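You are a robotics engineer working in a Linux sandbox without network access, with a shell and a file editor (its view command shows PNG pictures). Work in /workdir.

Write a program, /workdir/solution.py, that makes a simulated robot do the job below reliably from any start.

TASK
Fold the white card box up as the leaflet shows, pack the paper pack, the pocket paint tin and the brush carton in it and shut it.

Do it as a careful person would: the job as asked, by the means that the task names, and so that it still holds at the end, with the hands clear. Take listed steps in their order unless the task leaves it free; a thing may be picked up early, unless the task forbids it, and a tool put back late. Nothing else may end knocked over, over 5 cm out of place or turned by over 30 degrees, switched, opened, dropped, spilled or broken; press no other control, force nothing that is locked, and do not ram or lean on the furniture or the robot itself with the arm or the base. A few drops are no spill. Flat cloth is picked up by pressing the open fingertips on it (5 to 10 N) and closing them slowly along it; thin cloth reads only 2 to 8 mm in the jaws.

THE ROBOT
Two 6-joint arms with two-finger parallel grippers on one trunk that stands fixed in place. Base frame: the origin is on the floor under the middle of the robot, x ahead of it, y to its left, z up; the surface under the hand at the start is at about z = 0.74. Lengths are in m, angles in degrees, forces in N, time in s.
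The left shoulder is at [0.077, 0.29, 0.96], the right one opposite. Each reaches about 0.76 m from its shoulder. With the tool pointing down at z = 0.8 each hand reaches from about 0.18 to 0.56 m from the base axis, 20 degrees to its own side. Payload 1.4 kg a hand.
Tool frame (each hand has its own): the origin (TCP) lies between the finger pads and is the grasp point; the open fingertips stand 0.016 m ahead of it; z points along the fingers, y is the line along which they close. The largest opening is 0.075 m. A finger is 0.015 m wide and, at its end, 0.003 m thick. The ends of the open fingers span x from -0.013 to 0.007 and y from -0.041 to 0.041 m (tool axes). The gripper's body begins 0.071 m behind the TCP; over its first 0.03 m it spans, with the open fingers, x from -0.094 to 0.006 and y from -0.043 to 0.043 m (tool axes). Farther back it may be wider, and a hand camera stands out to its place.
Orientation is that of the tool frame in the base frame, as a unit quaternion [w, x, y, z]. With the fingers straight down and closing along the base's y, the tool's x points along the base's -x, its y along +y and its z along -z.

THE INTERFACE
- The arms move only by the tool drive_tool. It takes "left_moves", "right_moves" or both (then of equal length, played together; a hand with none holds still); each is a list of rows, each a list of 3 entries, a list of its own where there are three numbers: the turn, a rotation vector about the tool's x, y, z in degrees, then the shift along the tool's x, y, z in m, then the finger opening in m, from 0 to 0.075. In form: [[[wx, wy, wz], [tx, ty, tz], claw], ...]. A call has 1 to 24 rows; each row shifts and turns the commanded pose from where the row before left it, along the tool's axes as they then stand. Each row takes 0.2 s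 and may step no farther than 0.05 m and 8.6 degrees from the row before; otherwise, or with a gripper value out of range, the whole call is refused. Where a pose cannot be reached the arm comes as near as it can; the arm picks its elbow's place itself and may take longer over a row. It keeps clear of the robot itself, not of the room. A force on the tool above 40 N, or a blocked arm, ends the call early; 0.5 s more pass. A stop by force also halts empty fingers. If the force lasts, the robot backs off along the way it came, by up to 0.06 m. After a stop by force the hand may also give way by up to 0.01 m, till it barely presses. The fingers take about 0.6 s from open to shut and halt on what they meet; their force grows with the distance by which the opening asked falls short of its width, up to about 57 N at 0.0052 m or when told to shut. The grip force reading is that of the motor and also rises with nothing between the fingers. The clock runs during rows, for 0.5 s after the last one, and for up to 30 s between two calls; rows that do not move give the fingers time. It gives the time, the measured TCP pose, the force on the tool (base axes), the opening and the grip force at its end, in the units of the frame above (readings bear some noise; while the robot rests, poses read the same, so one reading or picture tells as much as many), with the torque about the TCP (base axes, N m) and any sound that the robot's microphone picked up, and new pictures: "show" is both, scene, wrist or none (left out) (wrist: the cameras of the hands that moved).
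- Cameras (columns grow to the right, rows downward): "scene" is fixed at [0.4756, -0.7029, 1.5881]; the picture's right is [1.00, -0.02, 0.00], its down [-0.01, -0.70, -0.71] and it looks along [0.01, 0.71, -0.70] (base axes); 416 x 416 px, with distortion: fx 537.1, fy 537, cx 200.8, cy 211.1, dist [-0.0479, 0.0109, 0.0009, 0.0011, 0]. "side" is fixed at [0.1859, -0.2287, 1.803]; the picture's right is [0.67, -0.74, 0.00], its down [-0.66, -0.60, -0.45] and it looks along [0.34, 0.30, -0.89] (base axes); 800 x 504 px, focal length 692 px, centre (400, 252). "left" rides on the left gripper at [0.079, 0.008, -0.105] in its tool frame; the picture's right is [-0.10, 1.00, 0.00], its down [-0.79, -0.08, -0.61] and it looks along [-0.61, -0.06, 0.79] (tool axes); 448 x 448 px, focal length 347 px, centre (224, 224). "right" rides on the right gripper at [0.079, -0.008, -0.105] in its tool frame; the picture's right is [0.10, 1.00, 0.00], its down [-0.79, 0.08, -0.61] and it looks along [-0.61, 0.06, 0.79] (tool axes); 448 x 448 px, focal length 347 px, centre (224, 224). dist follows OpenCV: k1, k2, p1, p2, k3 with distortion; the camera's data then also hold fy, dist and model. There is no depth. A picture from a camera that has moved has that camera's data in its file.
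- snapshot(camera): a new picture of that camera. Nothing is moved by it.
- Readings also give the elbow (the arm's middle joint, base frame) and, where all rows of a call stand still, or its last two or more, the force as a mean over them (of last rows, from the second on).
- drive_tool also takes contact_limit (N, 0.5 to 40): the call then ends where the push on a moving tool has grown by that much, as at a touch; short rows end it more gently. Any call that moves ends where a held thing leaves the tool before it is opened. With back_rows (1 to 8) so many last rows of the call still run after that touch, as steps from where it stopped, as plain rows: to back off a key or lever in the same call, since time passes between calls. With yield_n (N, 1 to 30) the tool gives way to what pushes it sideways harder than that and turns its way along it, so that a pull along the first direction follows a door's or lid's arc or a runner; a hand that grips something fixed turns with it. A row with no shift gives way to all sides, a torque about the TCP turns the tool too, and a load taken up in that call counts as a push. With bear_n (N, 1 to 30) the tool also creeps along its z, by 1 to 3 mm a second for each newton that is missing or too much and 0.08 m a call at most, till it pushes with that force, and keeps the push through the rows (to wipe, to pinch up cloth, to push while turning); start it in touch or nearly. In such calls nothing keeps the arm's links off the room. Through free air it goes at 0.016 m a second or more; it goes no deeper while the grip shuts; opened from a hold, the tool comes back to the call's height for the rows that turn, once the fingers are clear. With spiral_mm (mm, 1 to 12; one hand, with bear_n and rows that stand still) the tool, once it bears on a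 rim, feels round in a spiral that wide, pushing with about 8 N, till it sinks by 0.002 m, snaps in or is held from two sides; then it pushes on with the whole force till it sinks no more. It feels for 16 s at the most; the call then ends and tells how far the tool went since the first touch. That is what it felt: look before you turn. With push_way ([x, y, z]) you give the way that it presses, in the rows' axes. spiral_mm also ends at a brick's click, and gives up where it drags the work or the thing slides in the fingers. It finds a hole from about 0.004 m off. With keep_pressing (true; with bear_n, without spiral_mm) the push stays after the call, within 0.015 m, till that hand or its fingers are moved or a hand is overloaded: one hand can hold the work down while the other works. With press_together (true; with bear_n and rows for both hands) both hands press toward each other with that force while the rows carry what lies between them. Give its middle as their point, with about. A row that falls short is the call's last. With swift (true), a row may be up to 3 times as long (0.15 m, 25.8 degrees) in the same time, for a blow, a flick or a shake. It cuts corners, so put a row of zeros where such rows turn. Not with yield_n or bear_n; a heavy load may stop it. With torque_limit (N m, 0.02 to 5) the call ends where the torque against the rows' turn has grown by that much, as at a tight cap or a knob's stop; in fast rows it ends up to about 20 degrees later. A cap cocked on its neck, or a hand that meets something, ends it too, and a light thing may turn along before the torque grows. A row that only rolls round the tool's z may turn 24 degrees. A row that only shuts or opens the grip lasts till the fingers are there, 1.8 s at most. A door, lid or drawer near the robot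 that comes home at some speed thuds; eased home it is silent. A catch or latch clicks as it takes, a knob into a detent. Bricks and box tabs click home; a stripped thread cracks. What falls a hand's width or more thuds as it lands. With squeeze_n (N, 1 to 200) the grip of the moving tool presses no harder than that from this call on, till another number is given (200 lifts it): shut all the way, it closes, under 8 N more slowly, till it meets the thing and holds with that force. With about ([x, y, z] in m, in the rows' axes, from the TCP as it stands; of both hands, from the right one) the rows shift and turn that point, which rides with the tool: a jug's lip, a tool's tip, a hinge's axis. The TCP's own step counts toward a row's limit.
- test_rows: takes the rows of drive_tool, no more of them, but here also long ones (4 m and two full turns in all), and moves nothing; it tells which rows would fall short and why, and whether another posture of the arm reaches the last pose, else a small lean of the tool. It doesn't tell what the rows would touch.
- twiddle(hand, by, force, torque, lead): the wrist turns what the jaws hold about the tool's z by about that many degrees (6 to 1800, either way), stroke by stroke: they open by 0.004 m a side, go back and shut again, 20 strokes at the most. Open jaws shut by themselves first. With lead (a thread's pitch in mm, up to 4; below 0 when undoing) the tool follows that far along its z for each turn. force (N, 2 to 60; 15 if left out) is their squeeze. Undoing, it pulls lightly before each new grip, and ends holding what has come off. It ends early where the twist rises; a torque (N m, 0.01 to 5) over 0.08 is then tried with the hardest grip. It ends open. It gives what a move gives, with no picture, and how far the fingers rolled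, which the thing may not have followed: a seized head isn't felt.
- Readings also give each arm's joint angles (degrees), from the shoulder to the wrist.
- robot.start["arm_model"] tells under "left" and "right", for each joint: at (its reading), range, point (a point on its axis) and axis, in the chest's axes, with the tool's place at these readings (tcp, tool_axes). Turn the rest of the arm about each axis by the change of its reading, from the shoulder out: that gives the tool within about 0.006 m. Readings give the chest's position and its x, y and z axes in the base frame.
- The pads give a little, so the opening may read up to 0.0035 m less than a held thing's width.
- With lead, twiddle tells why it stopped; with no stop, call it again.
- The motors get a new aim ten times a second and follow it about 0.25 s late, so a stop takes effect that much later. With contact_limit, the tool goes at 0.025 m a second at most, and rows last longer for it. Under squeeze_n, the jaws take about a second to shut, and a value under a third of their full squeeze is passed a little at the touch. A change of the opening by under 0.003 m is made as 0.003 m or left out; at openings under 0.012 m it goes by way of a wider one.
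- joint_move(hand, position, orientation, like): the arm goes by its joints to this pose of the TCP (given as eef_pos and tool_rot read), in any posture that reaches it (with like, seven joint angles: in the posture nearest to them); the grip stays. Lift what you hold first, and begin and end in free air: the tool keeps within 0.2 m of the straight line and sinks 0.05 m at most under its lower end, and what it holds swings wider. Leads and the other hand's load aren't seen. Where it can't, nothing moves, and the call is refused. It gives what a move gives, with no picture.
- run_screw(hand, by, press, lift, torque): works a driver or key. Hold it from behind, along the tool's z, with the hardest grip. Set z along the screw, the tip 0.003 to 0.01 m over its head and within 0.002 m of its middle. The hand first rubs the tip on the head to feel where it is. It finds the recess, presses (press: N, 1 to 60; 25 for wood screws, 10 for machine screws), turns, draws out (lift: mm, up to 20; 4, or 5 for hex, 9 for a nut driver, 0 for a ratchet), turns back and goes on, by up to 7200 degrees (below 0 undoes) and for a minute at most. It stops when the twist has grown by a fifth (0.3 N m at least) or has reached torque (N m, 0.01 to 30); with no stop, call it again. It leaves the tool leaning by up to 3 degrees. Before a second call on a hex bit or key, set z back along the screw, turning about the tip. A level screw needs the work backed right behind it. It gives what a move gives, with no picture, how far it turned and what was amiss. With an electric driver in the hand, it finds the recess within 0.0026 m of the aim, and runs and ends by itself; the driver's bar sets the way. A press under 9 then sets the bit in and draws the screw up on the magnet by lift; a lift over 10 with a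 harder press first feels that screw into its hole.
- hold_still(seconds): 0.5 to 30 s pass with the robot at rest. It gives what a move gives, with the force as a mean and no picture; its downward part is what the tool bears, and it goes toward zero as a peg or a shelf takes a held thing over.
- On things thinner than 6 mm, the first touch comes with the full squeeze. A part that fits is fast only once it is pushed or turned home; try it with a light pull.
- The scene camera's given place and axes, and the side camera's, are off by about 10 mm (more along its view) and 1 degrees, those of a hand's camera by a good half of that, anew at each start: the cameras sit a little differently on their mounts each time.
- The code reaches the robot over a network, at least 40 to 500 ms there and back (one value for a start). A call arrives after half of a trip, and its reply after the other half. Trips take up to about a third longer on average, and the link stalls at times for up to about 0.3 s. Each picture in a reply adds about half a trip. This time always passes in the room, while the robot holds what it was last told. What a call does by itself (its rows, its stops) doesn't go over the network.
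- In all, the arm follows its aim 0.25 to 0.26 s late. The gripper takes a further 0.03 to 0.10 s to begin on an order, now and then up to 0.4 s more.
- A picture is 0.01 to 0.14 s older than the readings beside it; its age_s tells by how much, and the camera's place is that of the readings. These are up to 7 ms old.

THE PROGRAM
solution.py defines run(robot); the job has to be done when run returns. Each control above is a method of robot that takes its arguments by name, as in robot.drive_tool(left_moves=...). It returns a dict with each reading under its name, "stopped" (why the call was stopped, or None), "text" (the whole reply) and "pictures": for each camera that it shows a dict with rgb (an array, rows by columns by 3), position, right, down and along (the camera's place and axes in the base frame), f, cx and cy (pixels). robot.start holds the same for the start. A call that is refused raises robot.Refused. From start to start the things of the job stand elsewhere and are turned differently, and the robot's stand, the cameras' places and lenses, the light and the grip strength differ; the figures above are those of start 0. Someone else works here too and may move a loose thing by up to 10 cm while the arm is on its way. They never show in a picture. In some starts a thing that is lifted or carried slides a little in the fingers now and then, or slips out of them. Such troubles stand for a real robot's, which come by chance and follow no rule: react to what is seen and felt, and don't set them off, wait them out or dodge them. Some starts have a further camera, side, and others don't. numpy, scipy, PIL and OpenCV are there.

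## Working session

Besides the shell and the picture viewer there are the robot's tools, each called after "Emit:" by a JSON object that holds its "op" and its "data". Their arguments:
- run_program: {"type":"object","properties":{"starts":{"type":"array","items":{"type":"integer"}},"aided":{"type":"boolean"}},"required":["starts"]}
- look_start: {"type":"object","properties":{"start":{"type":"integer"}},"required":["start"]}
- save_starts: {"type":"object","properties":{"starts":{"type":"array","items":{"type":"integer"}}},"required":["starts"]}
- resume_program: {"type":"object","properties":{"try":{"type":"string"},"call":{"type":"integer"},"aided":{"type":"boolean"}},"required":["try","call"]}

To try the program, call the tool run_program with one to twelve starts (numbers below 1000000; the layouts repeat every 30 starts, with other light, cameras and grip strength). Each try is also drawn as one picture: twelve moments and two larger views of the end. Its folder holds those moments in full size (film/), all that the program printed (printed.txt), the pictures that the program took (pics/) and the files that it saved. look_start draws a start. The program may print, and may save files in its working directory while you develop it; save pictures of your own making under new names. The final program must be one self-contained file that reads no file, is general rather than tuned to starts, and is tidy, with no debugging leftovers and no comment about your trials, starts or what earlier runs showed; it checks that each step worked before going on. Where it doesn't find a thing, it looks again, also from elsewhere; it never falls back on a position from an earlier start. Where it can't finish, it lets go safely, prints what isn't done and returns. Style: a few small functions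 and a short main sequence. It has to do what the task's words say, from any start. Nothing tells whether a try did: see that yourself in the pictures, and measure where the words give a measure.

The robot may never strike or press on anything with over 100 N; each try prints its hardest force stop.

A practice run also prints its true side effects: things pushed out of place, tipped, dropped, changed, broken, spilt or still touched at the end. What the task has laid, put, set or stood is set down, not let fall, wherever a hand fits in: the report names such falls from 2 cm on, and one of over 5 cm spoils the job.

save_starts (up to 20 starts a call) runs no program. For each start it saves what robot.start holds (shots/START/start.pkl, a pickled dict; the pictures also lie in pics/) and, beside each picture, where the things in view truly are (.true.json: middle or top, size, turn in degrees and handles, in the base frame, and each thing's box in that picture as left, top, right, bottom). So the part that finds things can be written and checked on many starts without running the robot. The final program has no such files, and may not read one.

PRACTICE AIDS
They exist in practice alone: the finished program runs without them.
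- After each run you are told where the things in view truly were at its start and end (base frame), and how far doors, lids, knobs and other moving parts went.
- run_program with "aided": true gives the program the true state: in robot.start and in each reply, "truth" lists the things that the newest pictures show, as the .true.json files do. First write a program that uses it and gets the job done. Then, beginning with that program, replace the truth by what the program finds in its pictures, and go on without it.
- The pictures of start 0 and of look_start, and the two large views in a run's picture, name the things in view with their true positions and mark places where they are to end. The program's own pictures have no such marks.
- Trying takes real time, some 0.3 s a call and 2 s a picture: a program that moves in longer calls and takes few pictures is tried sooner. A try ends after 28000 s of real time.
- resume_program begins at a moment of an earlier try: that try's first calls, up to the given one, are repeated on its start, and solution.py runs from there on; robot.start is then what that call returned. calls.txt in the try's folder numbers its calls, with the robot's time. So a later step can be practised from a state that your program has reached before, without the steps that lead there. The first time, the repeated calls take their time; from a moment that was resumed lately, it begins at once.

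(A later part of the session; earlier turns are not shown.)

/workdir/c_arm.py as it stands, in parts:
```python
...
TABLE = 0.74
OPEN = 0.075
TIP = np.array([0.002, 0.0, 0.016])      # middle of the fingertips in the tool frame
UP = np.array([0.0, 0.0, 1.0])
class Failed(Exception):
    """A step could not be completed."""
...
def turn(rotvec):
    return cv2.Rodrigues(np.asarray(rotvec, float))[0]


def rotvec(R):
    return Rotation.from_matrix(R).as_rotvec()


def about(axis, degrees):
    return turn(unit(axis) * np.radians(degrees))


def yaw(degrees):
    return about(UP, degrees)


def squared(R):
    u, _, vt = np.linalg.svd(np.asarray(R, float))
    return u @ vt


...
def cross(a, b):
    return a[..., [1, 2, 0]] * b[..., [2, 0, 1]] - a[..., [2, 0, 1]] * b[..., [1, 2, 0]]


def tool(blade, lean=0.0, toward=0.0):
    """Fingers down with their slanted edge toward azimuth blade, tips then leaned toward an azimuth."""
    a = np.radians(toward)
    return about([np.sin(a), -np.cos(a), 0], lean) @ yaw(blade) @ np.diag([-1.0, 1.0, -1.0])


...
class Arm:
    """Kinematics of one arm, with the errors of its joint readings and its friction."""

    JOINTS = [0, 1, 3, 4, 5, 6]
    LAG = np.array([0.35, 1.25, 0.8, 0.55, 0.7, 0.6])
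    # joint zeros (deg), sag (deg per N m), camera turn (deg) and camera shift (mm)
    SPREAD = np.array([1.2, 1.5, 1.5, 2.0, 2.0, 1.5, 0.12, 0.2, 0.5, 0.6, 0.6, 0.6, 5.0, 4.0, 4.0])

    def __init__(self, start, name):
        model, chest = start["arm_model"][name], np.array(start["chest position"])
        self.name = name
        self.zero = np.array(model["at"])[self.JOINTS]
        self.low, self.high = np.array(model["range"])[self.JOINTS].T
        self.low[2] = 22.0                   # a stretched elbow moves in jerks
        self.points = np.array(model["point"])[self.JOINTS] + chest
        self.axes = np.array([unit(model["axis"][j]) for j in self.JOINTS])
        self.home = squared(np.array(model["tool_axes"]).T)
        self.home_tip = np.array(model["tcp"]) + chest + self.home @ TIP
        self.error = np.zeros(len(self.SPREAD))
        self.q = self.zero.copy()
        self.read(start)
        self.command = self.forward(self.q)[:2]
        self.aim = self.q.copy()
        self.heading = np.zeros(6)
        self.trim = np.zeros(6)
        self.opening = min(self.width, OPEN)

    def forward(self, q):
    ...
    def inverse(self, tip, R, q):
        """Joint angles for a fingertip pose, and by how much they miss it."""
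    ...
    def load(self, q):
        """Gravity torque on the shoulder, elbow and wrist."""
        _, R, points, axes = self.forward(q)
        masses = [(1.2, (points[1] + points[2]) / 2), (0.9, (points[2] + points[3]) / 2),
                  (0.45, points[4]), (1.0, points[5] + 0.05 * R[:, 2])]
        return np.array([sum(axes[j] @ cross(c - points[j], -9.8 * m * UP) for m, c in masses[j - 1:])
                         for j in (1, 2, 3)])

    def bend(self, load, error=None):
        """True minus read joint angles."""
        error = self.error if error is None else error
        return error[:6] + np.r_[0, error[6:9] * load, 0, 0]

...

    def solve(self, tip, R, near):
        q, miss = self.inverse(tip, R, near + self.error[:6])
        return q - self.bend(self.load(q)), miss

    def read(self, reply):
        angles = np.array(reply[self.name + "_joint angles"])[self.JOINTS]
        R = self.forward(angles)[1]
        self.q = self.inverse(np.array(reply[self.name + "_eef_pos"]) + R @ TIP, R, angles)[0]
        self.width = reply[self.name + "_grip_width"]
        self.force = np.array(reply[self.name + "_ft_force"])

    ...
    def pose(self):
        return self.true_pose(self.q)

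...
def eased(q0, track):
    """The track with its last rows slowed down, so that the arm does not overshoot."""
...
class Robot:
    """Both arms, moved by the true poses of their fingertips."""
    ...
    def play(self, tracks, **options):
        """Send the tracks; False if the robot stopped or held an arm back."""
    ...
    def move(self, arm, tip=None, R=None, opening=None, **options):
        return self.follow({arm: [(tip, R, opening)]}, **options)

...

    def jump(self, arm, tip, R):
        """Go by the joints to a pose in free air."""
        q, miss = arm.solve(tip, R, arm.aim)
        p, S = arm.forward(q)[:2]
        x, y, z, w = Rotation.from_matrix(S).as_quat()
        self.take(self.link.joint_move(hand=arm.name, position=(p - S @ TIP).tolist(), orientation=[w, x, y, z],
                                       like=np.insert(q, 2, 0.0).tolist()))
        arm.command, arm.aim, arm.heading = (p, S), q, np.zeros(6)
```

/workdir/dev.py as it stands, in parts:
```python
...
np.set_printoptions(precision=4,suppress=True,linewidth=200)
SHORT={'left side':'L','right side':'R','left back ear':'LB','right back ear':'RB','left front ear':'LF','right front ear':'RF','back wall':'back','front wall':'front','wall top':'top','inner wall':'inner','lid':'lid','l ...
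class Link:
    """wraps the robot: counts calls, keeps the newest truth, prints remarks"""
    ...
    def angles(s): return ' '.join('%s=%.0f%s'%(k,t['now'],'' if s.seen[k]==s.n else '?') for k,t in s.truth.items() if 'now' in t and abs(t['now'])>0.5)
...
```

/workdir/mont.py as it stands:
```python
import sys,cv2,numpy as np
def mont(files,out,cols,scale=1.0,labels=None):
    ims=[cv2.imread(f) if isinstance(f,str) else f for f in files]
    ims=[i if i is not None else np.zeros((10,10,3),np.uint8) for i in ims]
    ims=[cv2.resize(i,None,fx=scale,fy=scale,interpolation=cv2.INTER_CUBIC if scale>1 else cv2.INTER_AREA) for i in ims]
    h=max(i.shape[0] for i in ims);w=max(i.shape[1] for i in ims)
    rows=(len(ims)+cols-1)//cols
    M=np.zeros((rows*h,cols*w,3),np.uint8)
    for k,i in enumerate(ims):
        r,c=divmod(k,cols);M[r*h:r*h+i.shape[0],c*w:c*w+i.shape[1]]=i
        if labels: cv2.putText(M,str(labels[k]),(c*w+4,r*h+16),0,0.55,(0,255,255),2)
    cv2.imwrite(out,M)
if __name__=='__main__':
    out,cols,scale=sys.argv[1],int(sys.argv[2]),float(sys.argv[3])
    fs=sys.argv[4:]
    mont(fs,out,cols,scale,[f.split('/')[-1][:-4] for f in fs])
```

```bash
cd /workdir && cat > c_box.py <<'E'
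from c_arm import *

# ---------------------------------------------------------------- the box

CARD = 0.0028


def mirrored(corners):
    return [(-x, y) for x, y in corners[::-1]]


def whole(half):
    return half + mirrored(half)


def pair(name, parent, pivot, axis, corners):
    """A panel on the right of the blank and its twin on the left."""
    twin = parent.replace("right", "left")
    return {"right " + name: (parent, pivot, axis, corners),
            "left " + name: (twin, (-pivot[0], pivot[1]), (axis[0], -axis[1]), mirrored(corners))}


# Panels of the flat blank in mm, x across and y toward the lid: parent, point and axis of the crease, corners.
PANELS = {
    "base": (None, (0, 0), (1, 0), whole([(86.5, -76.5), (86.5, 76.5)])),
    **pair("side", "base", (86.5, 0), (0, -1), [(86.5, -73.2), (136.2, -73.2), (136.2, 73.2), (86.5, 73.2)]),
    **pair("front ear", "right side", (112, -73.2), (-1, 0),
           [(89.5, -132.1), (124.1, -132.1), (134.3, -112), (134.3, -73.2), (89.5, -73.2)]),
    **pair("back ear", "right side", (112, 73.2), (1, 0),
           [(89.3, 73.2), (134.2, 73.2), (134.2, 111.4), (124.1, 131.4), (89.3, 131.4)]),
    "front": ("base", (0, -76.5), (-1, 0), whole([(87.5, -126.6), (87.3, -76.5)])),
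    "top": ("front", (0, -126.6), (-1, 0), whole([(83.4, -133.5), (83.4, -126.6)])),
    "inner": ("top", (0, -133.5), (-1, 0),
              whole([(31, -180.2), (32, -183.2), (62, -183.2), (63, -180.2), (80.6, -180.2), (83.3, -133.5)])),
    "back": ("base", (0, 76.5), (1, 0), whole([(86.2, 76.5), (86.2, 126.5)])),
    "lid": ("back", (0, 126.5), (1, 0), whole([(82.1, 126.5), (82.1, 269.6)])),
    **pair("wing", "lid", (82.1, 198), (0, -1), [(82.1, 132.7), (90.5, 136.2), (99.2, 141.8), (108.7, 153.2),
                                                  (116.6, 166.6), (123, 180.1), (122.7, 246.9), (82.1, 263.1)]),
    "flap": ("lid", (0, 269.6), (1, 0), whole([(76.3, 269.6), (64.3, 311)])),
}
SLOT = [(29, -71.2), (29, -66.9), (65, -66.9), (65, -71.2)]
NAMES = list(PANELS)


class Blank:
    """The shape of the blank: a map of its panels and points along their edges."""

    SCALE, MARGIN = 2000, 0.33

    def __init__(self):
        size = int(2 * self.MARGIN * self.SCALE)
        self.map = np.full((size, size), -1, np.int16)
        outlines = [(k, PANELS[name][3]) for k, name in enumerate(NAMES)] + [(0, SLOT), (0, mirrored(SLOT))]
        for n, (k, corners) in enumerate(outlines):
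            cv2.fillPoly(self.map, [self.cell(np.array(corners) / 1000)], k if n < len(NAMES) else -1)
        points, normals, owners = [], [], []
        for k, corners in outlines:
            for a, b in zip(np.array(corners), np.roll(corners, -1, axis=0)):
                length = np.linalg.norm(b - a)
                count = int(length / 4.2)
                for along in 1.5 + (np.arange(count) + 0.5) / max(count, 1) * (length - 3):
                    points.append([*(a + (b - a) * along / length) / 1000, 0])
                    normals.append([(b - a)[1] / length, (a - b)[0] / length, 0])
                    owners.append(k)
        self.points, self.normals, self.owners = np.array(points), np.array(normals), np.array(owners)
        beyond = self.panel_at(self.points + 0.0012 * self.normals)
        self.crease = np.where(beyond < 0, -1, np.maximum(beyond, self.owners))
        self.carries = np.eye(len(NAMES), dtype=bool)
        for k, name in enumerate(NAMES[1:], 1):
            self.carries[:, k] |= self.carries[:, NAMES.index(PANELS[name][0])]

    def cell(self, points):
        return np.clip(np.rint((points[..., :2] + self.MARGIN) * self.SCALE), 0, len(self.map) - 1).astype(np.int32)

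    def panel_at(self, points):
        cells = self.cell(points)
        return self.map[cells[..., 1], cells[..., 0]]


BLANK = Blank()


class Box:
    """The box at a place (x, y in mm, yaw) with its creases at given angles."""

    def __init__(self, place, angles):
        self.centre, self.axes = np.array([place[0] / 1000, place[1] / 1000, TABLE]), yaw(place[2])
        self.yaw, self.angles = place[2], np.array(angles, float)
        turns, shifts = [self.axes], [self.centre + CARD / 2 * UP]
        pivots, hinges = [self.centre], [UP]
        for name, angle in zip(NAMES[1:], self.angles[1:]):
            parent, pivot, axis, _ = PANELS[name]
            R, t = turns[NAMES.index(parent)], shifts[NAMES.index(parent)]
            pivots.append(R @ [pivot[0] / 1000, pivot[1] / 1000, 0] + t)
            hinges.append(R @ [*axis, 0])
            turns.append(R @ about([*axis, 0], angle))
            shifts.append(pivots[-1] - turns[-1] @ [pivot[0] / 1000, pivot[1] / 1000, 0])
        self.turns, self.shifts, self.pivots, self.hinges = map(np.array, (turns, shifts, pivots, hinges))

    def __getitem__(self, name):
        return self.angles[NAMES.index(name)]

    def at(self, x, y, z=0.0):
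        """A point given in mm in the box's axes, above the table."""
        return self.centre + self.axes @ [x, y, z] / 1000

    def first_hit(self, origin, rays):
        """The panel that each ray meets first, or -1."""
        local = np.einsum("kji,nj->kni", self.turns, rays)
        start = np.einsum("kji,kj->ki", self.turns, origin - self.shifts)[:, None]
        reach = -start[..., 2] / np.where(np.abs(local[..., 2]) < 1e-9, 1e-9, local[..., 2])
        met = BLANK.panel_at(start + reach[..., None] * local) == np.arange(len(NAMES))[:, None]
        reach = np.where(met & (reach > 0), reach, np.inf)
        return np.where(np.isfinite(reach.min(0)), reach.argmin(0), -1)

    def edges(self, camera):
        """Edge points that a camera sees: place, direction, panel, and whether no card lies behind them."""
        use = (BLANK.crease < 0) | (self.angles[BLANK.crease] > 30)
        owners = BLANK.owners[use]
        R = self.turns[owners]
        middle = np.einsum("nij,nj->ni", R, BLANK.points[use]) + self.shifts[owners]
        outward = np.einsum("nij,nj->ni", R, BLANK.normals[use])
        rays = middle - camera.position
        facing = np.sum(R[:, :, 2] * rays, axis=1) / np.linalg.norm(rays, axis=1)
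        points = middle - np.sign(facing)[:, None] * R[:, :, 2] * CARD / 2
        along = cross(R[:, :, 2], outward) * -np.sign(facing)[:, None]
        seen = (np.abs(facing) > 0.08) & camera.sees(points)
        seen[seen] = self.first_hit(camera.position, (rays - 0.002 * outward)[seen]) == owners[seen]
        aside = cross(along[seen], -rays[seen])
        aside *= 0.0015 / np.linalg.norm(aside, axis=1, keepdims=True)
        free = self.first_hit(camera.position, rays[seen] + aside) < 0
        return points[seen], along[seen], owners[seen], free
E
cat > c_see.py <<'E'
from c_box import *

# ---------------------------------------------------------------- pictures

APEX = np.array([[0.004, -0.0392, 0.0], [0.004, 0.0392, 0.0]])    # corners of the open fingers, from TIP


class Picture:
    """One picture with its camera; the camera's pose follows the calibration."""

    def __init__(self, name, data, robot):
        self.name, self.rgb = name, np.asarray(data["rgb"])
        self.focal = np.array([data["f"], data.get("fy", data["f"])])
        self.middle = np.array([data["cx"], data["cy"]]) - 0.5
        self.dist = data.get("dist") or [0.0] * 5
        self.given = squared([data["right"], data["down"], data["along"]]), np.array(data["position"], float)
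        self.axes, self.position = self.given
        self.arm = getattr(robot, name, None)
        self.limbs = np.concatenate([arm.limbs() for arm in robot.arms if arm is not self.arm])
        logs = np.log(cv2.GaussianBlur(self.rgb.astype(np.float32), (0, 0), 0.6) + 12)
        self.white = logs.mean(2) - 1.5 * np.maximum(0, cv2.blur(logs[..., 1] - logs[..., 0], (2, 2)))
        self.hidden = np.zeros(self.white.shape, bool)
        if self.arm:
            self.q, self.load = self.arm.q, self.arm.load(self.arm.q)
            tip, R = self.arm.forward(self.q)[:2]
            self.given = self.given[0] @ R, R.T @ (self.given[1] - tip)
            self.hidden = self.gripper()

    def gripper(self):
        """Pixels that the hand's own dark gripper covers."""
        value = cv2.blur(self.rgb.max(2), (3, 3))
        dark = (value < np.median(value[400:]) + 32).astype(np.uint8)
        dark[:135], dark[385:] = 0, 1
        _, labels = cv2.connectedComponents(cv2.morphologyEx(dark, cv2.MORPH_OPEN, np.ones((3, 3))))
        return cv2.dilate((labels == labels[-1, 0]).astype(np.uint8), np.ones((13, 13))) > 0

    def mount(self, error):
        """The camera's axes and place with their errors (a turn in degrees and a shift in mm, in its own axes)."""
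        axes, position = self.given
        return turn(np.radians(error[:3])).T @ axes, position + axes.T @ error[3:] / 1000

    def calibrate(self, error):
        """Set the camera's pose; gives its turn and shift per unit of each error."""
        axes, position = self.mount(error[-6:])
        spins, shifts = np.zeros((0, 3)), np.zeros((0, 3))
        if self.arm:
            tip, R, points, joints = self.arm.forward(self.q + self.arm.bend(self.load, error))
            axes, position = axes @ R.T, tip + R @ position
            rates = np.radians(np.r_[np.eye(6), np.eye(6), np.eye(6)[1:4] * self.load[:, None]])
            spins, shifts = rates @ joints, rates @ cross(joints, position - points)
        self.axes, self.position = axes, position
        return np.r_[spins, np.radians(axes), np.zeros((3, 3))], np.r_[shifts, np.zeros((3, 3)), axes / 1000]

    def project(self, points):
        local = (points - self.position) @ self.axes.T
        flat = np.clip(local[..., :2] / np.maximum(local[..., 2:], 0.01), -2, 2)
        (k1, k2, p1, p2, k3), x, y = self.dist, flat[..., 0], flat[..., 1]
        r2 = x * x + y * y
        flat = flat * (1 + r2 * (k1 + r2 * (k2 + r2 * k3)))[..., None] + np.stack(
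            [2 * p1 * x * y + p2 * (r2 + 2 * x * x), p1 * (r2 + 2 * y * y) + 2 * p2 * x * y], axis=-1)
        return flat * self.focal + self.middle

    def slopes(self, points):
        """Pixels per metre that the points move."""
        return np.stack([self.project(points + 1e-4 * e) - self.project(points - 1e-4 * e)
                         for e in np.eye(3)], axis=-1) / 2e-4

    def sees(self, points):
        """Which points lie in the picture and behind no arm."""
        pixels = np.rint(self.project(points)).astype(int)
        rays = points - self.position
        depth = np.linalg.norm(rays, axis=1)
        seen = np.all((pixels > 3) & (pixels < np.array(self.white.shape[::-1]) - 4), axis=1)
        seen &= rays @ self.axes[2] > 0.6 * depth
        seen[seen] = ~self.hidden[pixels[seen, 1], pixels[seen, 0]]
        balls = self.limbs[:, :3] - self.position
        along = (rays / depth[:, None]) @ balls.T
        blocked = (np.sum(balls ** 2, axis=1) - along ** 2 < self.limbs[:, 3] ** 2) & (along > 0)
        return seen & ~np.any(blocked & (along < depth[:, None] + 0.02), axis=1)

    def gradient(self, blur):
        """Directions of the picture's edges, of unit length where they are distinct."""
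        smooth = cv2.GaussianBlur(self.white, (0, 0), blur)
        slope = np.dstack([cv2.Sobel(smooth, -1, 1, 0), cv2.Sobel(smooth, -1, 0, 1)]) / 8
        size = np.linalg.norm(slope, axis=2, keepdims=True)
        return slope / np.maximum(size, 0.1 / blur) * ~self.hidden[..., None]

    def normals(self, points, along):
        """Pixels of edge points, and the edges' outward normals there."""
        pixels = self.project(points)
        tangent = self.project(points + 1e-4 * along) - pixels
        return pixels, tangent[:, ::-1] * [-1, 1] / np.linalg.norm(tangent, axis=1, keepdims=True)

    def nearest_edges(self, pixels, normals, free, reach):
        """How far along its normal each point has an edge, and whether it has one."""
        steps = np.arange(-reach - 1.5, reach + 1.6, 0.5)
        values = 0
        for side in (-1.2, 0, 1.2):
            spots = (pixels + side * normals[:, ::-1] * [1, -1])[:, None] + steps[:, None] * normals[:, None]
            values = values + map_coordinates(self.white, [spots[..., 1], spots[..., 0]], order=1, mode="nearest") / 3
        values = np.exp(values)
        drop = (values[:, :-4] - values[:, 4:]) / values.max(1, keepdims=True)
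        drop, steps = np.where(free[:, None], drop, np.abs(drop)), steps[2:-2]
        peaks = (drop[:, 1:-1] >= drop[:, :-2]) & (drop[:, 1:-1] > drop[:, 2:])
        best = np.argmax(peaks * np.minimum(drop[:, 1:-1], 0.3 + 0.1 * drop[:, 1:-1])
                         * np.exp(-0.5 * (steps[1:-1] / reach) ** 2), axis=1)
        rows = np.arange(len(best))
        a, b, c = drop[rows, best], drop[rows, best + 1], drop[rows, best + 2]
        offsets = steps[best + 1] + 0.25 * (a - c) / np.minimum(a - 2 * b + c, -1e-9)
        return offsets, peaks[rows, best] & (b > 0.05)


def lookup(image, pixels):
    size = np.array(image.shape[1::-1])
    cells = np.clip(np.rint(pixels).astype(int), 0, size - 1)
    return image[cells[..., 1], cells[..., 0]] * np.all((pixels >= 0) & (pixels < size), axis=-1)[..., None]


def fingertips(pictures):
    """Pixels of the two open fingertips, from pictures with changing backgrounds."""
    value = np.max([cv2.blur(picture.rgb.max(2), (2, 2), anchor=(0, 0)) for picture in pictures], axis=0).astype(float)
    tips = []
    for first in (80, 260):
        window = value[135:265, first:first + 115]
        dark = np.percentile(window[-20:], 5)
        level = dark + 0.45 * (np.percentile(window[:70], 30) - dark)
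        _, labels = cv2.connectedComponents((window < level).astype(np.uint8))
        rows, columns = np.nonzero(labels == np.bincount(labels[-1], labels[-1] > 0).argmax())
        tips.append([first + 0.5 + columns[rows < rows.min() + 4].mean(), 135 + np.sort(rows)[2]])
    return np.array(tips)


# ---------------------------------------------------------------- estimation

class World:
    """Kalman filter over the errors of arms and cameras, the place of the box and its crease angles."""

    PARTS = {"left": slice(0, 21), "right": slice(21, 42), "scene": slice(42, 48), "side": slice(48, 54)}
    PLACE, ANGLES = slice(54, 57), slice(57, 57 + len(NAMES))

    def __init__(self, robot):
        self.robot = robot
        fixed = [0.8, 0.8, 0.8, 8, 8, 15]
        spread = np.r_[Arm.SPREAD, Arm.SPREAD, fixed, fixed, 30, 30, 5, np.full(len(NAMES), 0.01)]
        self.state, self.cover = np.zeros(len(spread)), np.diag(spread ** 2)
        self.publish(self.state)

    def publish(self, state):
        self.state = state
        self.box = Box(state[self.PLACE], state[self.ANGLES])
        for arm in self.robot.arms:
            arm.error = state[self.PARTS[arm.name]]

    def reset(self, indices, values, spread):
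        """Forget what is known about some numbers of the state."""
        indices, state = np.arange(len(self.state))[indices], self.state.copy()
        self.cover[indices, :] = self.cover[:, indices] = 0
        self.cover[indices, indices], state[indices] = np.square(spread), values
        self.publish(state)

    def loosen(self, distance, degrees):
        """The box may have slid."""
        self.cover[self.PLACE, self.PLACE] += np.diag(np.square([distance, distance, degrees]))

    def expect(self, name, angle, spread=4.0):
        self.reset([self.ANGLES.start + NAMES.index(name)], angle, spread)

    def linearise(self, picture, state):
        """Visible edge points of the box in a picture, and how their pixels change with the state."""
        box, part = Box(state[self.PLACE], state[self.ANGLES]), self.PARTS[picture.name]
        spins, shifts = picture.calibrate(state[part])
        points, along, owners, free = box.edges(picture)
        motion = np.zeros((len(points), len(state), 3))
        motion[:, part] = -shifts - cross(spins[None], (points - picture.position)[:, None])
        motion[:, self.ANGLES] = np.radians(cross(box.hinges[None], points[:, None] - box.pivots))
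        motion[:, self.ANGLES] *= BLANK.carries.T[owners][..., None]
        motion[:, self.PLACE] = np.eye(3) / 1000
        motion[:, self.PLACE.stop - 1] = motion[:, self.ANGLES.start]
        depth = np.linalg.norm(points - picture.position, axis=1)
        noise = np.hypot(1.8, 0.0012 * picture.focal[0] / depth) * np.where(free, 1.0, 1.5)
        return (*picture.normals(points, along), free, noise, picture.slopes(points) @ motion.transpose(0, 2, 1))

    def search(self, picture):
        """The state that fits best on a coarse grid over the three least certain directions."""
        pixels, normals, free, _, J = (part[::2] for part in self.linearise(picture, self.state))
        root = np.linalg.cholesky(self.cover)
        _, sizes, ways = np.linalg.svd(J.reshape(-1, len(root)) @ root / np.sqrt(len(pixels)), full_matrices=False)
        if sizes[0] < 2:
            return self.state
        pitch = max(2.0, np.prod(sizes[:3]) ** (1 / 3) / 3.5)
        grid = np.stack(np.meshgrid(*[np.arange(-int(3 * size / pitch), int(3 * size / pitch) + 1) * pitch / size
                                      for size in sizes[:3]]), axis=-1).reshape(-1, 3)
        grid = grid[np.sum(grid ** 2, axis=1) < 10]
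        moves = root @ ways[:3].T
        match = -np.sum(lookup(picture.gradient(0.7 * pitch), pixels + np.einsum("nik,gk->gni", J @ moves, grid))
                        * normals, axis=-1)
        score = np.where(free, match * np.abs(match), 0.4 * match ** 2).sum(1) - 0.5 * np.sum(grid ** 2, axis=1)
        return self.state + moves @ grid[np.argmax(score)]

    def observe(self, picture):
        """Fit the box's edges to a picture; gives the share of its outline that was found."""
        if picture.arm:
            first = self.PARTS[picture.name].start
            self.reset(slice(first + 6, first + 12), 0.0, Arm.SPREAD[6:12])
        if len(self.linearise(picture, self.state)[0]) < 25:
            return 0.0
        state, known = self.search(picture), np.linalg.inv(self.cover)
        for reach in (12, 8, 6, 4, 3, 2.5):
            reach *= 1.0 if picture.arm else 0.6
            pixels, normals, free, noise, J = self.linearise(picture, state)
            offsets, found = picture.nearest_edges(pixels, normals, free, reach)
            J, step = np.einsum("ni,nik->nk", normals, J), np.zeros(len(state))
            for _ in range(4):
                misses = np.where(found, offsets, 99) - J @ step
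                weights = found / (noise * (1 + (misses / (0.3 * reach + 0.3)) ** 2)) ** 2
                total = known + J.T @ (J * weights[:, None])
                step = np.linalg.solve(total, J.T @ (weights * offsets * found) + known @ (self.state - state))
            state = state + step
        share = np.sum(free & (np.abs(misses) < 1.5)) / max(np.sum(free), 15)
        surprise = (state - self.state) @ known @ (state - self.state)
        self.last = share, surprise, len(free)
        if share > 0.5 and surprise < 80:
            self.cover = np.linalg.inv(total)
            self.cover = (self.cover + self.cover.T) / 2
            self.publish(state)
            return share
        return 0.0

    def observe_fingertips(self, pictures):
        """Tie a hand's camera to its fingertips."""
        picture, seen = pictures[0], fingertips(pictures)
        last = self.PARTS[picture.name].stop

        def pixels(error):
            picture.axes, picture.position = picture.mount(error)
            return picture.project(APEX).ravel()

        error = self.state[last - 6:last]
        H = np.zeros((4, len(self.state)))
        H[:, last - 6:last] = np.array([(pixels(error + 0.01 * e) - pixels(error)) / 0.01 for e in np.eye(6)]).T
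        gain = self.cover @ H.T @ np.linalg.inv(H @ self.cover @ H.T + 0.5 * np.eye(4))
        self.cover = self.cover - gain @ H @ self.cover
        self.publish(self.state + gain @ (seen.ravel() - pixels(error)))

    def find_blank(self, pictures):
        """Look for the flat blank all over the table."""
        cell, half = 0.004, 82
        grid = np.stack(np.meshgrid(np.arange(-0.1, 1.0, cell), np.arange(-0.55, 0.8, cell), [TABLE + CARD],
                                    indexing="ij"), axis=-1)[:, :, 0]
        slopes = []
        for picture in pictures:
            picture.calibrate(self.state[self.PARTS[picture.name]])
            view = cv2.remap(picture.white, picture.project(grid).astype(np.float32), None, cv2.INTER_LINEAR)
            view = cv2.GaussianBlur(view, (0, 0), 1.3)
            slope = np.dstack([cv2.Sobel(view, -1, 0, 1), cv2.Sobel(view, -1, 1, 0)]) / 8
            slope /= np.maximum(np.linalg.norm(slope, axis=2, keepdims=True), 0.06)
            slopes.append(slope * picture.sees(grid.reshape(-1, 3)).reshape(grid.shape[:2])[..., None])
        outer = BLANK.panel_at(BLANK.points + 0.006 * BLANK.normals) < 0
        best = (-np.inf,)
        for angle in range(-180, 180, 3):
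            cells = np.rint(BLANK.points[outer] @ yaw(angle)[:2].T / cell).astype(int) + half
            pattern = np.zeros((2 * half + 1, 2 * half + 1, 2), np.float32)
            np.add.at(pattern, tuple(cells.T), -BLANK.normals[outer] @ yaw(angle)[:2].T)
            scores = [cv2.matchTemplate(slope, pattern, cv2.TM_CCORR) for slope in slopes]
            score = sum(0.2 * s + 0.8 * cv2.dilate(s, np.ones((7, 7))) for s in scores)
            i, j = np.unravel_index(score.argmax(), score.shape)
            best = max(best, (score[i, j], *1000 * grid[i + half, j + half, :2], angle))
        self.reset(self.PLACE, best[1:], [20, 20, 3])
        return sum(self.observe(picture) for picture in pictures) > 0
E
python3 - <<'E'
import re
s=open('/workdir/c_arm.py').read()
s=s.replace('''    # joint zeros (deg), sag (deg per N m), camera turn (deg) and camera shift (mm)
    SPREAD = np.array([1.2, 1.5, 1.5, 2.0, 2.0, 1.5, 0.12, 0.2, 0.5, 0.6, 0.6, 0.6, 5.0, 4.0, 4.0])
''','''    # joint zeros and their drift with posture (deg), sag (deg per N m), camera turn (deg) and shift (mm)
    SPREAD = np.array([1.2, 1.5, 1.5, 2.0, 2.0, 1.5, 0.12, 0.12, 0.15, 0.25, 0.25, 0.25,
                       0.12, 0.2, 0.5, 0.6, 0.6, 0.6, 4.5, 4.5, 4.5])
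''')
s=s.replace("return error[:6] + np.r_[0, error[6:9] * load, 0, 0]","return error[:6] + error[6:12] + np.r_[0, error[12:15] * load, 0, 0]")
s=s.replace('''    def solve(self, tip''','''    def limbs(self):
        """Balls (x, y, z, radius) that cover the arm."""
        tip, R, points, _ = self.forward(self.q + self.bend(self.load(self.q)))
        hand = [tip + R @ p for p in ([0, 0, -0.13], [0.08, 0, -0.12], [-0.065, 0, -0.1], [0, 0, -0.015])]
        rods = [(points[1], points[2], 0.05), (points[2], points[3], 0.05), (points[3], points[4], 0.055),
                (points[4], hand[0], 0.05), (hand[0], hand[1], 0.035), (hand[0], hand[2], 0.05),
                (hand[2], hand[3], 0.012 + self.width / 2)]
        return np.array([[*p, radius] for a, b, radius in rods for p in np.linspace(a, b, 6)])

    def solve(self, tip''')
open('/workdir/c_arm.py','w').write(s)
E
cat >> dev.py <<'E'
def draw(w,p,scale=1):
    import cv2
    px,n,free,_,_=w.linearise(p,w.state);im=cv2.resize(p.rgb[...,::-1].copy(),None,fx=scale,fy=scale)
    for u,k,f in zip((px+0.5)*scale-0.5,n,free):
        cv2.line(im,tuple(np.rint(u*16).astype(int)),tuple(np.rint((u+2*k)*16).astype(int)),(0,0,255) if f else (255,0,0),1,cv2.LINE_AA,4)
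    return im
E
cat > t_find.py <<'E'
from c_see import *
from dev import *
import json,time,sys
from mont import mont
class K: pass
ims=[]
for s in range(30):
    k=K();k.start=pickle.load(open(f'shots/{s}/start.pkl','rb'))
    t=[x for c in('scene','side') for x in json.load(open(f'shots/{s}/pics/000_{c}.true.json'))['things'] if x['name']=='white card box'][0]
    out=[]
    for cams in(['side','scene'],['scene']):
        bot=Robot(k);w=World(bot);P=[Picture(n,k.start['pictures'][n],bot) for n in cams];t0=time.time()
        ok=w.find_blank(P);e=w.state[w.PLACE]-[1000*t['centre'][0],1000*t['centre'][1],t['yaw']]
        out+=[ok,np.round(e),np.round(getattr(w,'last',0),2)]
        if s in(0,18) and len(P)==2: ims+=[cv2.resize(draw(w,p,2),(600,int(600*p.rgb.shape[0]/p.rgb.shape[1]))) if 0 else draw(w,p) for p in P]
    print(s,*out,round(time.time()-t0,1))
mont(ims,'v/a.png',2,1)
E
python3 t_find.py
```

```text
Traceback (most recent call last):
  File "/workdir/t_find.py", line 12, in <module>
    bot=Robot(k);w=World(bot);P=[Picture(n,k.start['pictures'][n],bot) for n in cams];t0=time.time()
                                 ~~~~~~~^^^^^^^^^^^^^^^^^^^^^^^^^^^^^^
  File "/workdir/c_see.py", line 15, in __init__
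    self.dist = data.get("dist") or [0.0] * 5
                ^^^^^^^^^^^^^^^^^^^^^^^^^^^^^
ValueError: The truth value of an array with more than one element is ambiguous. Use a.any() or a.all()
```

```bash
cd /workdir && sed -i 's/self.dist = data.get("dist") or \[0.0\] \* 5/self.dist = np.zeros(5) if data.get("dist") is None else np.array(data["dist"], float)/' c_see.py && python3 -c "
import pickle
for s in range(30):
    p=pickle.load(open(f'shots/{s}/start.pkl','rb'))['pictures']
    print({(c,p[c].get('model'),p[c]['rgb'].shape[:2]) for c in ('scene','side')}) if s<6 or p['scene'].get('model') not in (None,'opencv','pinhole') and s<8 else 0
" && python3 t_find.py
```

```text
{('scene', 'radial', (416, 416)), ('side', None, (504, 800))}
{('scene', 'radial', (416, 416)), ('side', None, (504, 800))}
{('scene', 'radial', (416, 416)), ('side', None, (504, 800))}
{('scene', 'radial', (416, 416)), ('side', None, (504, 800))}
{('scene', 'radial', (416, 416)), ('side', None, (504, 800))}
{('scene', 'radial', (416, 416)), ('side', None, (504, 800))}
{('scene', 'radial', (416, 416)), ('side', None, (504, 800))}
{('scene', 'radial', (416, 416)), ('side', None, (504, 800))}
0 True [-6. -2.  0.] [  1.     1.92 486.  ] True [-15. -10.   1.] [  1.     1.12 484.  ] 1.4
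1 True [-6. -4. -1.] [  1.    0.7 436. ] True [-1. -9. -0.] [  1.     0.75 431.  ] 0.9
2 True [-18.  -3.  -0.] [  0.99   0.52 399.  ] True [-23.   2.   0.] [  0.99   0.67 396.  ] 0.8
3 True [-3. -6.  0.] [  0.98   1.57 429.  ] True [-14.  -5.   1.] [  0.98   0.77 433.  ] 0.8
4 True [ 6. -1. -0.] [  1.     1.61 486.  ] True [11.  5.  1.] [  1.     0.47 486.  ] 0.8
5 True [ 0. -8. -0.] [  1.     2.27 486.  ] True [-6. -4. -1.] [  1.     0.68 486.  ] 1.2
6 True [0. 0. 1.] [  1.     1.66 442.  ] True [-6.  5.  1.] [  1.     0.37 438.  ] 0.7
7 True [7. 6. 0.] [  1.     4.32 486.  ] True [12. 12.  1.] [  1.     2.86 486.  ] 0.8
8 True [-4. -1.  0.] [  0.99   0.51 431.  ] True [-9. -1.  1.] [  0.99   0.51 438.  ] 0.9
9 True [ 4. -1.  0.] [  0.99   3.06 432.  ] True [2. 1. 1.] [  0.99   0.31 433.  ] 0.8
10 True [ 1. -6.  1.] [  1.     3.31 378.  ] True [6. 7. 0.] [  1.     1.42 367.  ] 1.0
11 True [ 7. -5.  0.] [  0.98   0.47 425.  ] True [ 8. -3.  0.] [  0.98   0.29 428.  ] 0.8
12 True [ 2. -4.  0.] [  1.   1. 429.] True [4. 2. 0.] [  0.99   0.58 434.  ] 0.9
13 True [ 7. -1.  1.] [  1.    3.3 466. ] True [15.  1.  1.] [  1.    3.3 467. ] 1.4
14 True [-0. -4. -0.] [  1.     0.71 486.  ] True [ 4. -2. -0.] [  1.     0.26 486.  ] 0.8
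15 True [3. 4. 0.] [  0.98   2.25 468.  ] True [ 5. 14.  1.] [  0.99   1.36 474.  ] 0.8
16 True [ -1. -10.   0.] [  0.98   0.57 388.  ] True [ -3. -15.   0.] [  0.98   1.02 388.  ] 0.8
17 True [-3. -5.  0.] [  1.     3.04 486.  ] True [ -0. -19.   0.] [  1.     2.14 486.  ] 1.0
18 True [-2.  4.  0.] [  1.     1.71 486.  ] True [-6.  9.  0.] [  1.     1.09 486.  ] 0.9
19 True [-1. -0. -0.] [  0.99   1.66 427.  ] True [ 0. -1. -0.] [  0.99   1.64 427.  ] 0.8
20 True [ 2. -6. -0.] [  0.99   2.69 486.  ] True [-5. -7. -1.] [  1.     2.59 486.  ] 0.9
21 True [  0. -15.   0.] [  1.     2.15 486.  ] True [  3. -26.   1.] [  1.     0.93 486.  ] 0.8
22 True [-1. -7. -0.] [  1.     3.83 486.  ] True [-8. -6. -1.] [  1.     4.23 486.  ] 1.0
23 True [-8. -2. -1.] [  0.98   0.74 444.  ] True [-13.   1.  -1.] [  0.99   0.76 443.  ] 0.8
24 True [5. 5. 0.] [  1.     2.59 486.  ] True [16. 10.  1.] [  1.     0.75 486.  ] 0.8
25 True [6. 0. 0.] [  1.     0.43 486.  ] True [ 6. -4.  0.] [  1.     0.38 486.  ] 1.1
26 True [-2. -1. -0.] [  1.     2.22 486.  ] True [ 6. -4. -0.] [  1.     2.69 486.  ] 0.9
27 True [  9. -12.   1.] [  1.     0.52 486.  ] True [ 11. -20.   1.] [  1.    0.4 486. ] 1.2
28 True [ 4. -4. -0.] [  0.95   2.7  374.  ] True [12.  1.  0.] [  0.94   2.31 365.  ] 1.0
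29 True [3. 4. 0.] [  1.     5.97 486.  ] True [ 6. 20.  1.] [  1.     2.97 486.  ] 0.9
```

```bash
cd /workdir && cat > t_top.py <<'E'
from c_see import *
from dev import *
import json,time,sys
from mont import mont
class K: pass
ims=[];cell=0.004
xs=np.arange(0.9,0.1,-cell);ys=np.arange(0.7,-0.4,-cell)
grid=np.stack(np.meshgrid(xs,ys,[TABLE],indexing='ij'),-1)[:,:,0]
for s in range(30):
    k=K();k.start=pickle.load(open(f'shots/{s}/start.pkl','rb'))
    bot=Robot(k);w=World(bot);P=[Picture(n,k.start['pictures'][n],bot) for n in ['side','scene']]
    w.find_blank(P);p=P[1];p.calibrate(w.state[w.PARTS[p.name]])
    v=cv2.remap(p.rgb[...,::-1].copy(),p.project(grid).astype(np.float32),None,cv2.INTER_LINEAR)
    for x in(0.3,0.6): cv2.line(v,(0,int((0.9-x)/cell)),(999,int((0.9-x)/cell)),(255,0,0),1)
    for y in(0,0.3): cv2.line(v,(int((0.7-y)/cell),0),(int((0.7-y)/cell),999),(255,0,0),1)
    ims.append(v)
mont(ims,'v/a.png',6,1,[str(i) for i in range(30)])
E
python3 t_top.py
```

```text
(no output)
```

View /workdir/v/a.png

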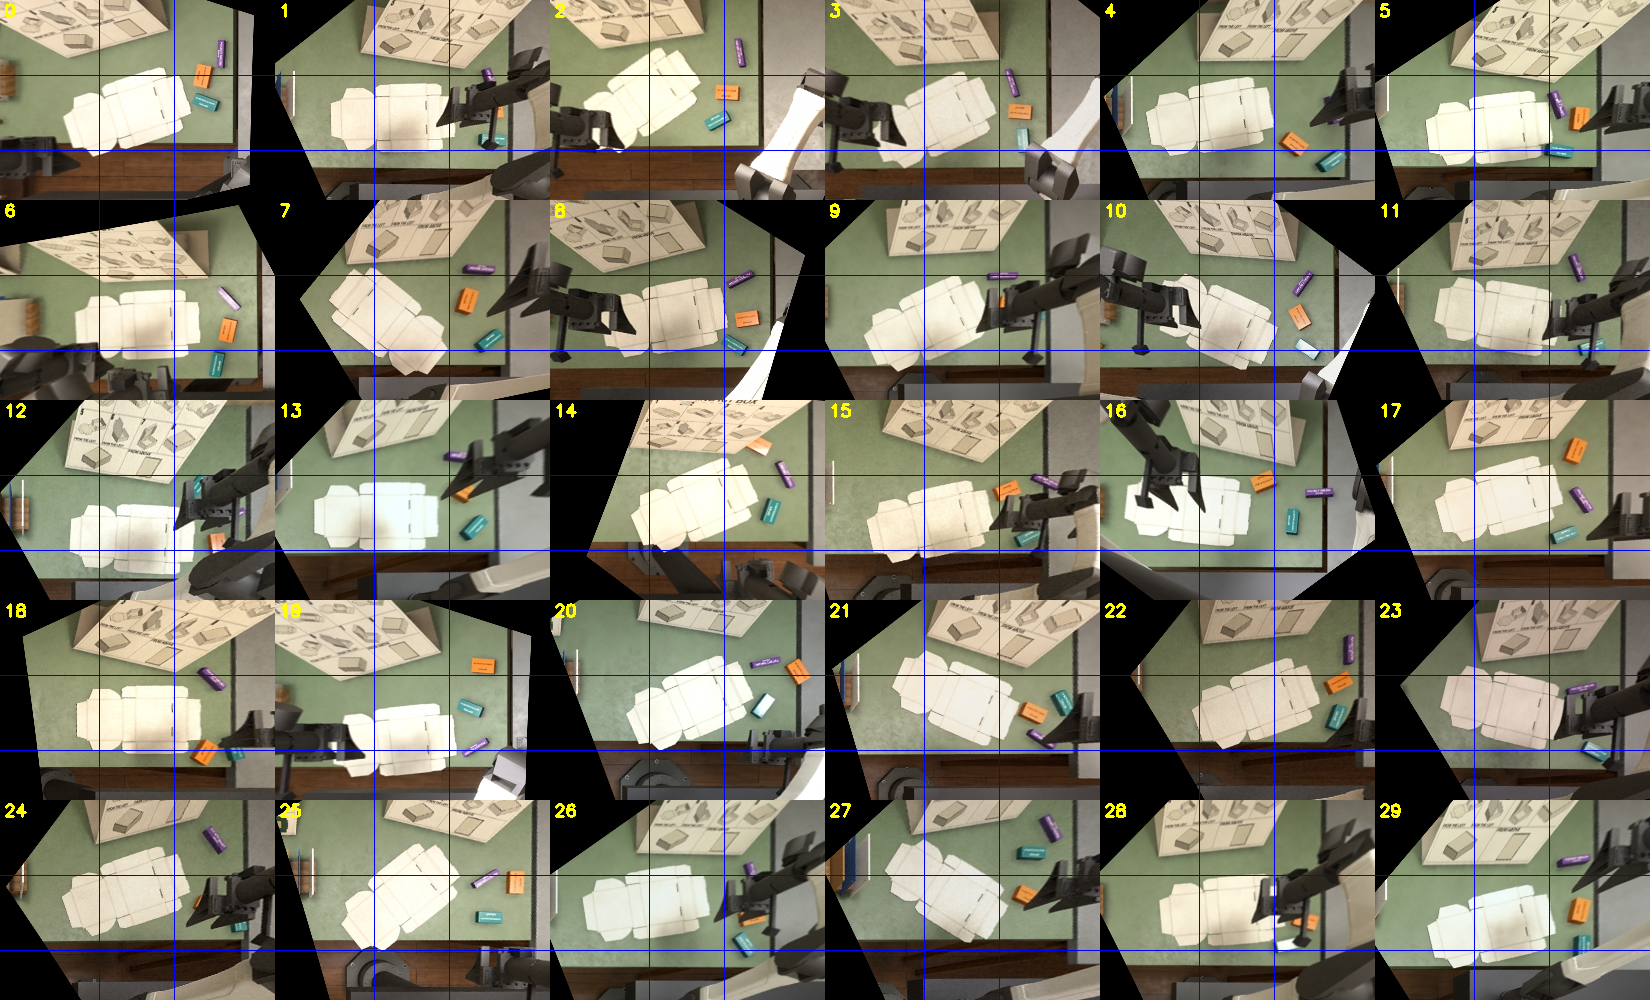

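```bash
cd /workdir && cat > t_reach.py <<'E'
from c_see import *
from dev import *
import json
st=pickle.load(open('shots/0/start.pkl','rb'));a=Arm(st,'right')
print(np.round(a.forward(np.array([0,0,90,90,90,0.]))[2],3))
for low in(22,12,4):
  a.low[2]=low;out=[]
  for lean in(-20,-10,0,10,20,30,40,50,60,70):
    q=np.array([0,10,90,80,90,0.]);ok=[]
    for r in np.arange(0.16,0.8,0.005):
        q1,m=a.inverse(np.array([0.06+r,-0.3,0.742]),tool(0,lean,0),q)
        if m<5e-4: ok.append(r);q=q1
    out.append('%d:%.2f-%.3f'%(lean,min(ok,default=0),max(ok,default=0)))
  print(low,*out)
for s in range(30):
    T={x['name']:x for c in('scene','side') for x in json.load(open(f'shots/{s}/pics/000_{c}.true.json'))['things']}
    o=[]
    for n in('paper pack','pocket paint tin','brush carton'):
        if n in T:
            d=np.array(T[n]['centre'][:2])-[0.06,-0.3];o.append('%.2f/%3d'%(np.linalg.norm(d),(T[n]['yaw']-np.degrees(np.arctan2(d[1],d[0]))+90)%180-90))
        else:o.append('-')
    print(s,*o,end=' | ' if s%3<2 else '\n')
E
python3 t_reach.py
```

```text
[[ 0.06  -0.3    0.919]
 [ 0.08  -0.3    0.96 ]
 [ 0.08  -0.3    1.224]
 [ 0.325 -0.3    1.284]
 [ 0.364 -0.3    1.21 ]
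 [ 0.325 -0.3    1.175]]
22 -20:0.16-0.395 -10:0.16-0.440 0:0.16-0.485 10:0.16-0.530 20:0.16-0.575 30:0.19-0.620 40:0.24-0.660 50:0.27-0.700 60:0.34-0.730 70:0.44-0.750
12 -20:0.16-0.395 -10:0.16-0.445 0:0.16-0.485 10:0.16-0.530 20:0.16-0.580 30:0.19-0.620 40:0.24-0.665 50:0.27-0.700 60:0.34-0.730 70:0.44-0.750
4 -20:0.16-0.395 -10:0.16-0.445 0:0.16-0.485 10:0.16-0.530 20:0.16-0.580 30:0.19-0.620 40:0.24-0.665 50:0.27-0.700 60:0.34-0.730 70:0.44-0.750
0 0.57/-30 0.47/ 48 0.64/-13 | 1 0.43/ 76 0.32/ 60 0.54/  0 | 2 0.56/ 55 0.50/ 75 0.69/-11
3 0.45/ 55 0.35/-32 0.57/ -9 | 4 0.35/  8 0.21/-81 0.40/ -2 | 5 0.42/-35 0.37/ 30 0.51/-12
6 0.33/-27 0.23/-46 0.45/ 33 | 7 0.49/-47 0.31/-81 0.58/ 65 | 8 0.42/ 68 0.37/ 13 0.57/-88
9 0.49/ 46 0.43/-20 0.61/ 61 | 10 0.42/  0 0.30/ 20 0.54/-56 | 11 0.41/-84 0.29/ 75 0.60/  1
12 0.30/-21 0.54/-62 0.38/-73 | 13 0.53/ 29 0.39/-80 0.65/ 57 | 14 0.69/ 46 0.42/-37 0.55/ 18
15 0.55/ 80 0.35/ 82 0.52/ 52 | 16 0.62/ 77 0.42/-39 0.48/ 77 | 17 0.67/-40 0.40/ 69 0.48/ 11
18 0.30/-72 0.26/  0 0.55/ 28 | 19 0.60/ 70 0.46/ 40 0.32/ 84 | 20 0.55/ 29 0.45/-57 0.61/ 87
21 0.43/ 38 0.43/ 17 0.32/ 26 | 22 0.51/-70 0.38/-32 0.64/ -2 | 23 0.39/ 75 0.28/ 34 0.53/ 81
24 0.44/ 38 0.35/ -3 0.68/ 23 | 25 0.51/ -7 0.40/ 65 0.55/-76 | 26 0.42/ 75 0.35/ -5 0.57/ -2
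27 0.49/ 37 0.65/ 68 0.72/ 18 | 28 0.40/ 44 0.37/ 57 0.51/  2 | 29 0.43/-39 0.30/-38 0.62/ 77
```

```bash
cd /workdir && python3 - <<'E'
s=open('c_arm.py').read()
s=s.replace('''    def read(self, reply):''','''    def posture(self, tip, R):
        """Joint angles for a fingertip pose, found afresh, or None if it is out of reach."""
        out = tip - 0.2 * R[:, 2] - self.points[0]
        seed = np.array([np.degrees(np.arctan2(out[1], out[0])) * self.axes[0, 2], 45, 90, 45, 90, 0.0])
        S = self.forward(seed)[1]
        seed[5] = np.clip(np.degrees(rotvec(S.T @ R) @ S.T @ self.forward(seed)[3][5]), -110, 110)
        q, miss = self.solve(tip, R, seed)
        return q if miss < 0.0005 and np.all((q > self.low + 2) & (q < self.high - 2)) else None

    def read(self, reply):''')
i=s.index('    def jump(self')
s=s[:i]+'''    def swing(self, arm, q, opening=None):
        """Go straight through the joint angles, in free air."""
        path = np.linspace(arm.aim, q, 12)
        poses = [arm.forward(step)[:2] for step in path]
        count = 1 + int(11 * max(max(np.linalg.norm(b[0] - a[0]) / 0.04, np.linalg.norm(rotvec(a[1].T @ b[1])) / 0.125)
                                 for a, b in zip(poses, poses[1:])))
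        opening = arm.opening if opening is None else opening
        return self.play({arm: eased(arm.aim, [(step, opening) for step in np.linspace(arm.aim, q, count + 1)[1:]])})
'''
open('c_arm.py','w').write(s)
E
cat > c_job.py <<'E'
from c_see import *

# ---------------------------------------------------------------- moving about and looking

PARK = {"left": (0.20, 0.47, 0.97), "right": (0.20, -0.47, 0.97)}


def azimuth(vector):
    return np.degrees(np.arctan2(vector[1], vector[0]))


def first_reachable(arm, choices):
    """The first list of (tip, orientation, ...) poses that the arm reaches all of."""
    for poses in choices:
        if all(arm.posture(*pose[:2]) is not None for pose in poses):
            return poses
    raise Failed(f"the {arm.name} hand does not reach there")


class Job(Robot):
    def __init__(self, link):
        super().__init__(link)
        self.world = World(self)
        self.fixed = [name for name in ("side", "scene") if name in link.start["pictures"]]

    @property
    def box(self):
        return self.world.box

    def picture(self, name):
        return Picture(name, self.link.snapshot(camera=name)["pictures"][name], self)

    def rise(self, arm, height):
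        tip, R = arm.goal
        if tip[2] < TABLE + height - 0.003:
            self.move(arm, np.r_[tip[:2], TABLE + height], R)

    def travel(self, arm, tip, R, opening=None, height=0.1):
        """Go to a pose by way of free air."""
        self.rise(arm, height)
        above = np.r_[tip[:2], max(tip[2], TABLE + height)]
        q = arm.posture(above, R)
        if q is None or not self.swing(arm, q, opening):
            raise Failed(f"the {arm.name} hand cannot get there")
        if tip[2] < above[2] - 0.001:
            self.move(arm, tip, R)

    def park(self, arm, height=0.1):
        tip = np.array(PARK[arm.name])
        self.travel(arm, tip, tool(azimuth(tip - arm.points[0])), OPEN, height)

    def look(self, arm):
        """Bring the estimate up to date from a hand's camera."""
        picture = self.picture(arm.name)
        self.world.observe(picture)
        self.shown = picture
        return picture

    def calibrate(self, arm, target):
        """Learn the arm's errors from several views of the blank."""
        ahead = azimuth(target - arm.points[0])
        reach = np.linalg.norm((target - arm.points[0])[:2])
        pictures = []
        for radius, height, roll, lean, aside in ((-0.06, 0.17, 0, 5, 0), (0.0, 0.13, 70, 15, 30), (0.02, 0.1, -70, 15, -30),
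                                                  (-0.1, 0.1, 0, 20, 0)):
            tip = arm.points[0] * [1, 1, 0] + yaw(ahead) @ [min(reach + radius, 0.47), 0, TABLE + height]
            self.travel(arm, tip, tool(ahead + roll, lean, ahead + aside), OPEN)
            pictures.append(self.look(arm))
            print('  cal', arm.name, np.round(self.world.last, 2))
        self.world.observe_fingertips(pictures)

    def pin(self, arm, point, toward, lean=30, opening=0.06):
        """Hold the card down with both fingertips."""
        R = tool(toward, lean, toward)
        self.travel(arm, point + 0.02 * UP, R, opening)
        self.move(arm, point - 0.014 * UP, step=0.01)
E
cat >> dev.py <<'E'
import os,time
START=int(os.getcwd().split('start')[-1]) if 'start' in os.getcwd() else -1
def save(bot,extra=None):
    w=bot.world
    pickle.dump(([a.__dict__ for a in bot.arms],{k:v for k,v in bot.__dict__.items() if k not in('link','left','right','arms','reply','world','shown')},bot.link.truth,w.state,w.cover),open(f'state_{bot.link.n}.pkl','wb'));print('saved at',bot.link.n)
def restore(bot,run,n):
    A,extra,truth,x,P=pickle.load(open(f'/workdir/runs/{run}/state_{n}.pkl','rb'))
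    for a,d in zip(bot.arms,A): a.__dict__.update(d)
    bot.__dict__.update(extra);bot.world.cover=P;bot.world.publish(x)
    bot.link.n=n;bot.link.seen={**{k:0 for k in truth},**{k:n for k in bot.link.truth}};bot.link.truth={**truth,**bot.link.truth}
def status(bot,t='',arms=None):
    L=bot.link;c,B=bot.box.centre,bot.box.axes;x=L.truth.get('white card box')
    f=lambda a:'%s%s F%s g%.0f'%(a.name[0],np.round(1000*B.T@(a.pose[0]-c)).astype(int),np.round(B.T@a.force).astype(int),1000*a.width)
    e='' if not x else '| %.0f %.0f %.0f t%s'%(1000*(x['centre'][0]-c[0]),1000*(x['centre'][1]-c[1]),(x['yaw']-bot.box.yaw+180)%360-180,x['tilt'])
    print(L.n,t,*[f(a) for a in arms or []],L.angles(),e)
E
cat > solution.py <<'E'
import sys; sys.path.insert(0,'/workdir')
from c_job import *
from dev import *
def run(robot):
    bot=Job(Link(robot));L,R=bot.arms;w=bot.world
    w.find_blank([Picture(n,robot.start['pictures'][n],bot) for n in bot.fixed]);status(bot,'found')
    bot.park(L);bot.calibrate(R,bot.box.at(0,-120));bot.park(R);status(bot)
    bot.calibrate(L,bot.box.at(0,30));status(bot)
    for a in bot.arms: print(np.round(a.error,1))
    save(bot)
    for X,Y,b in((-60,0,90),(0,200,0),(40,60,-90)):
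        try: bot.travel(L,bot.box.at(X,Y,100),bot.box.axes@tool(b),OPEN)
        except Failed as e: print(e);continue
        e0=L.pose[0];p=bot.look(L);print(np.round(w.last,2),np.round(1000*(L.pose[0]-e0),1));cv2.imwrite(f'fit{bot.link.n}.png',draw(w,p))
        bot.move(L,bot.box.at(X,Y,12),opening=0.0)
        bot.move(L,bot.box.at(X,Y,-8),step=0.004);status(bot,'touch',[L])
E
```

```text
(no output)
```

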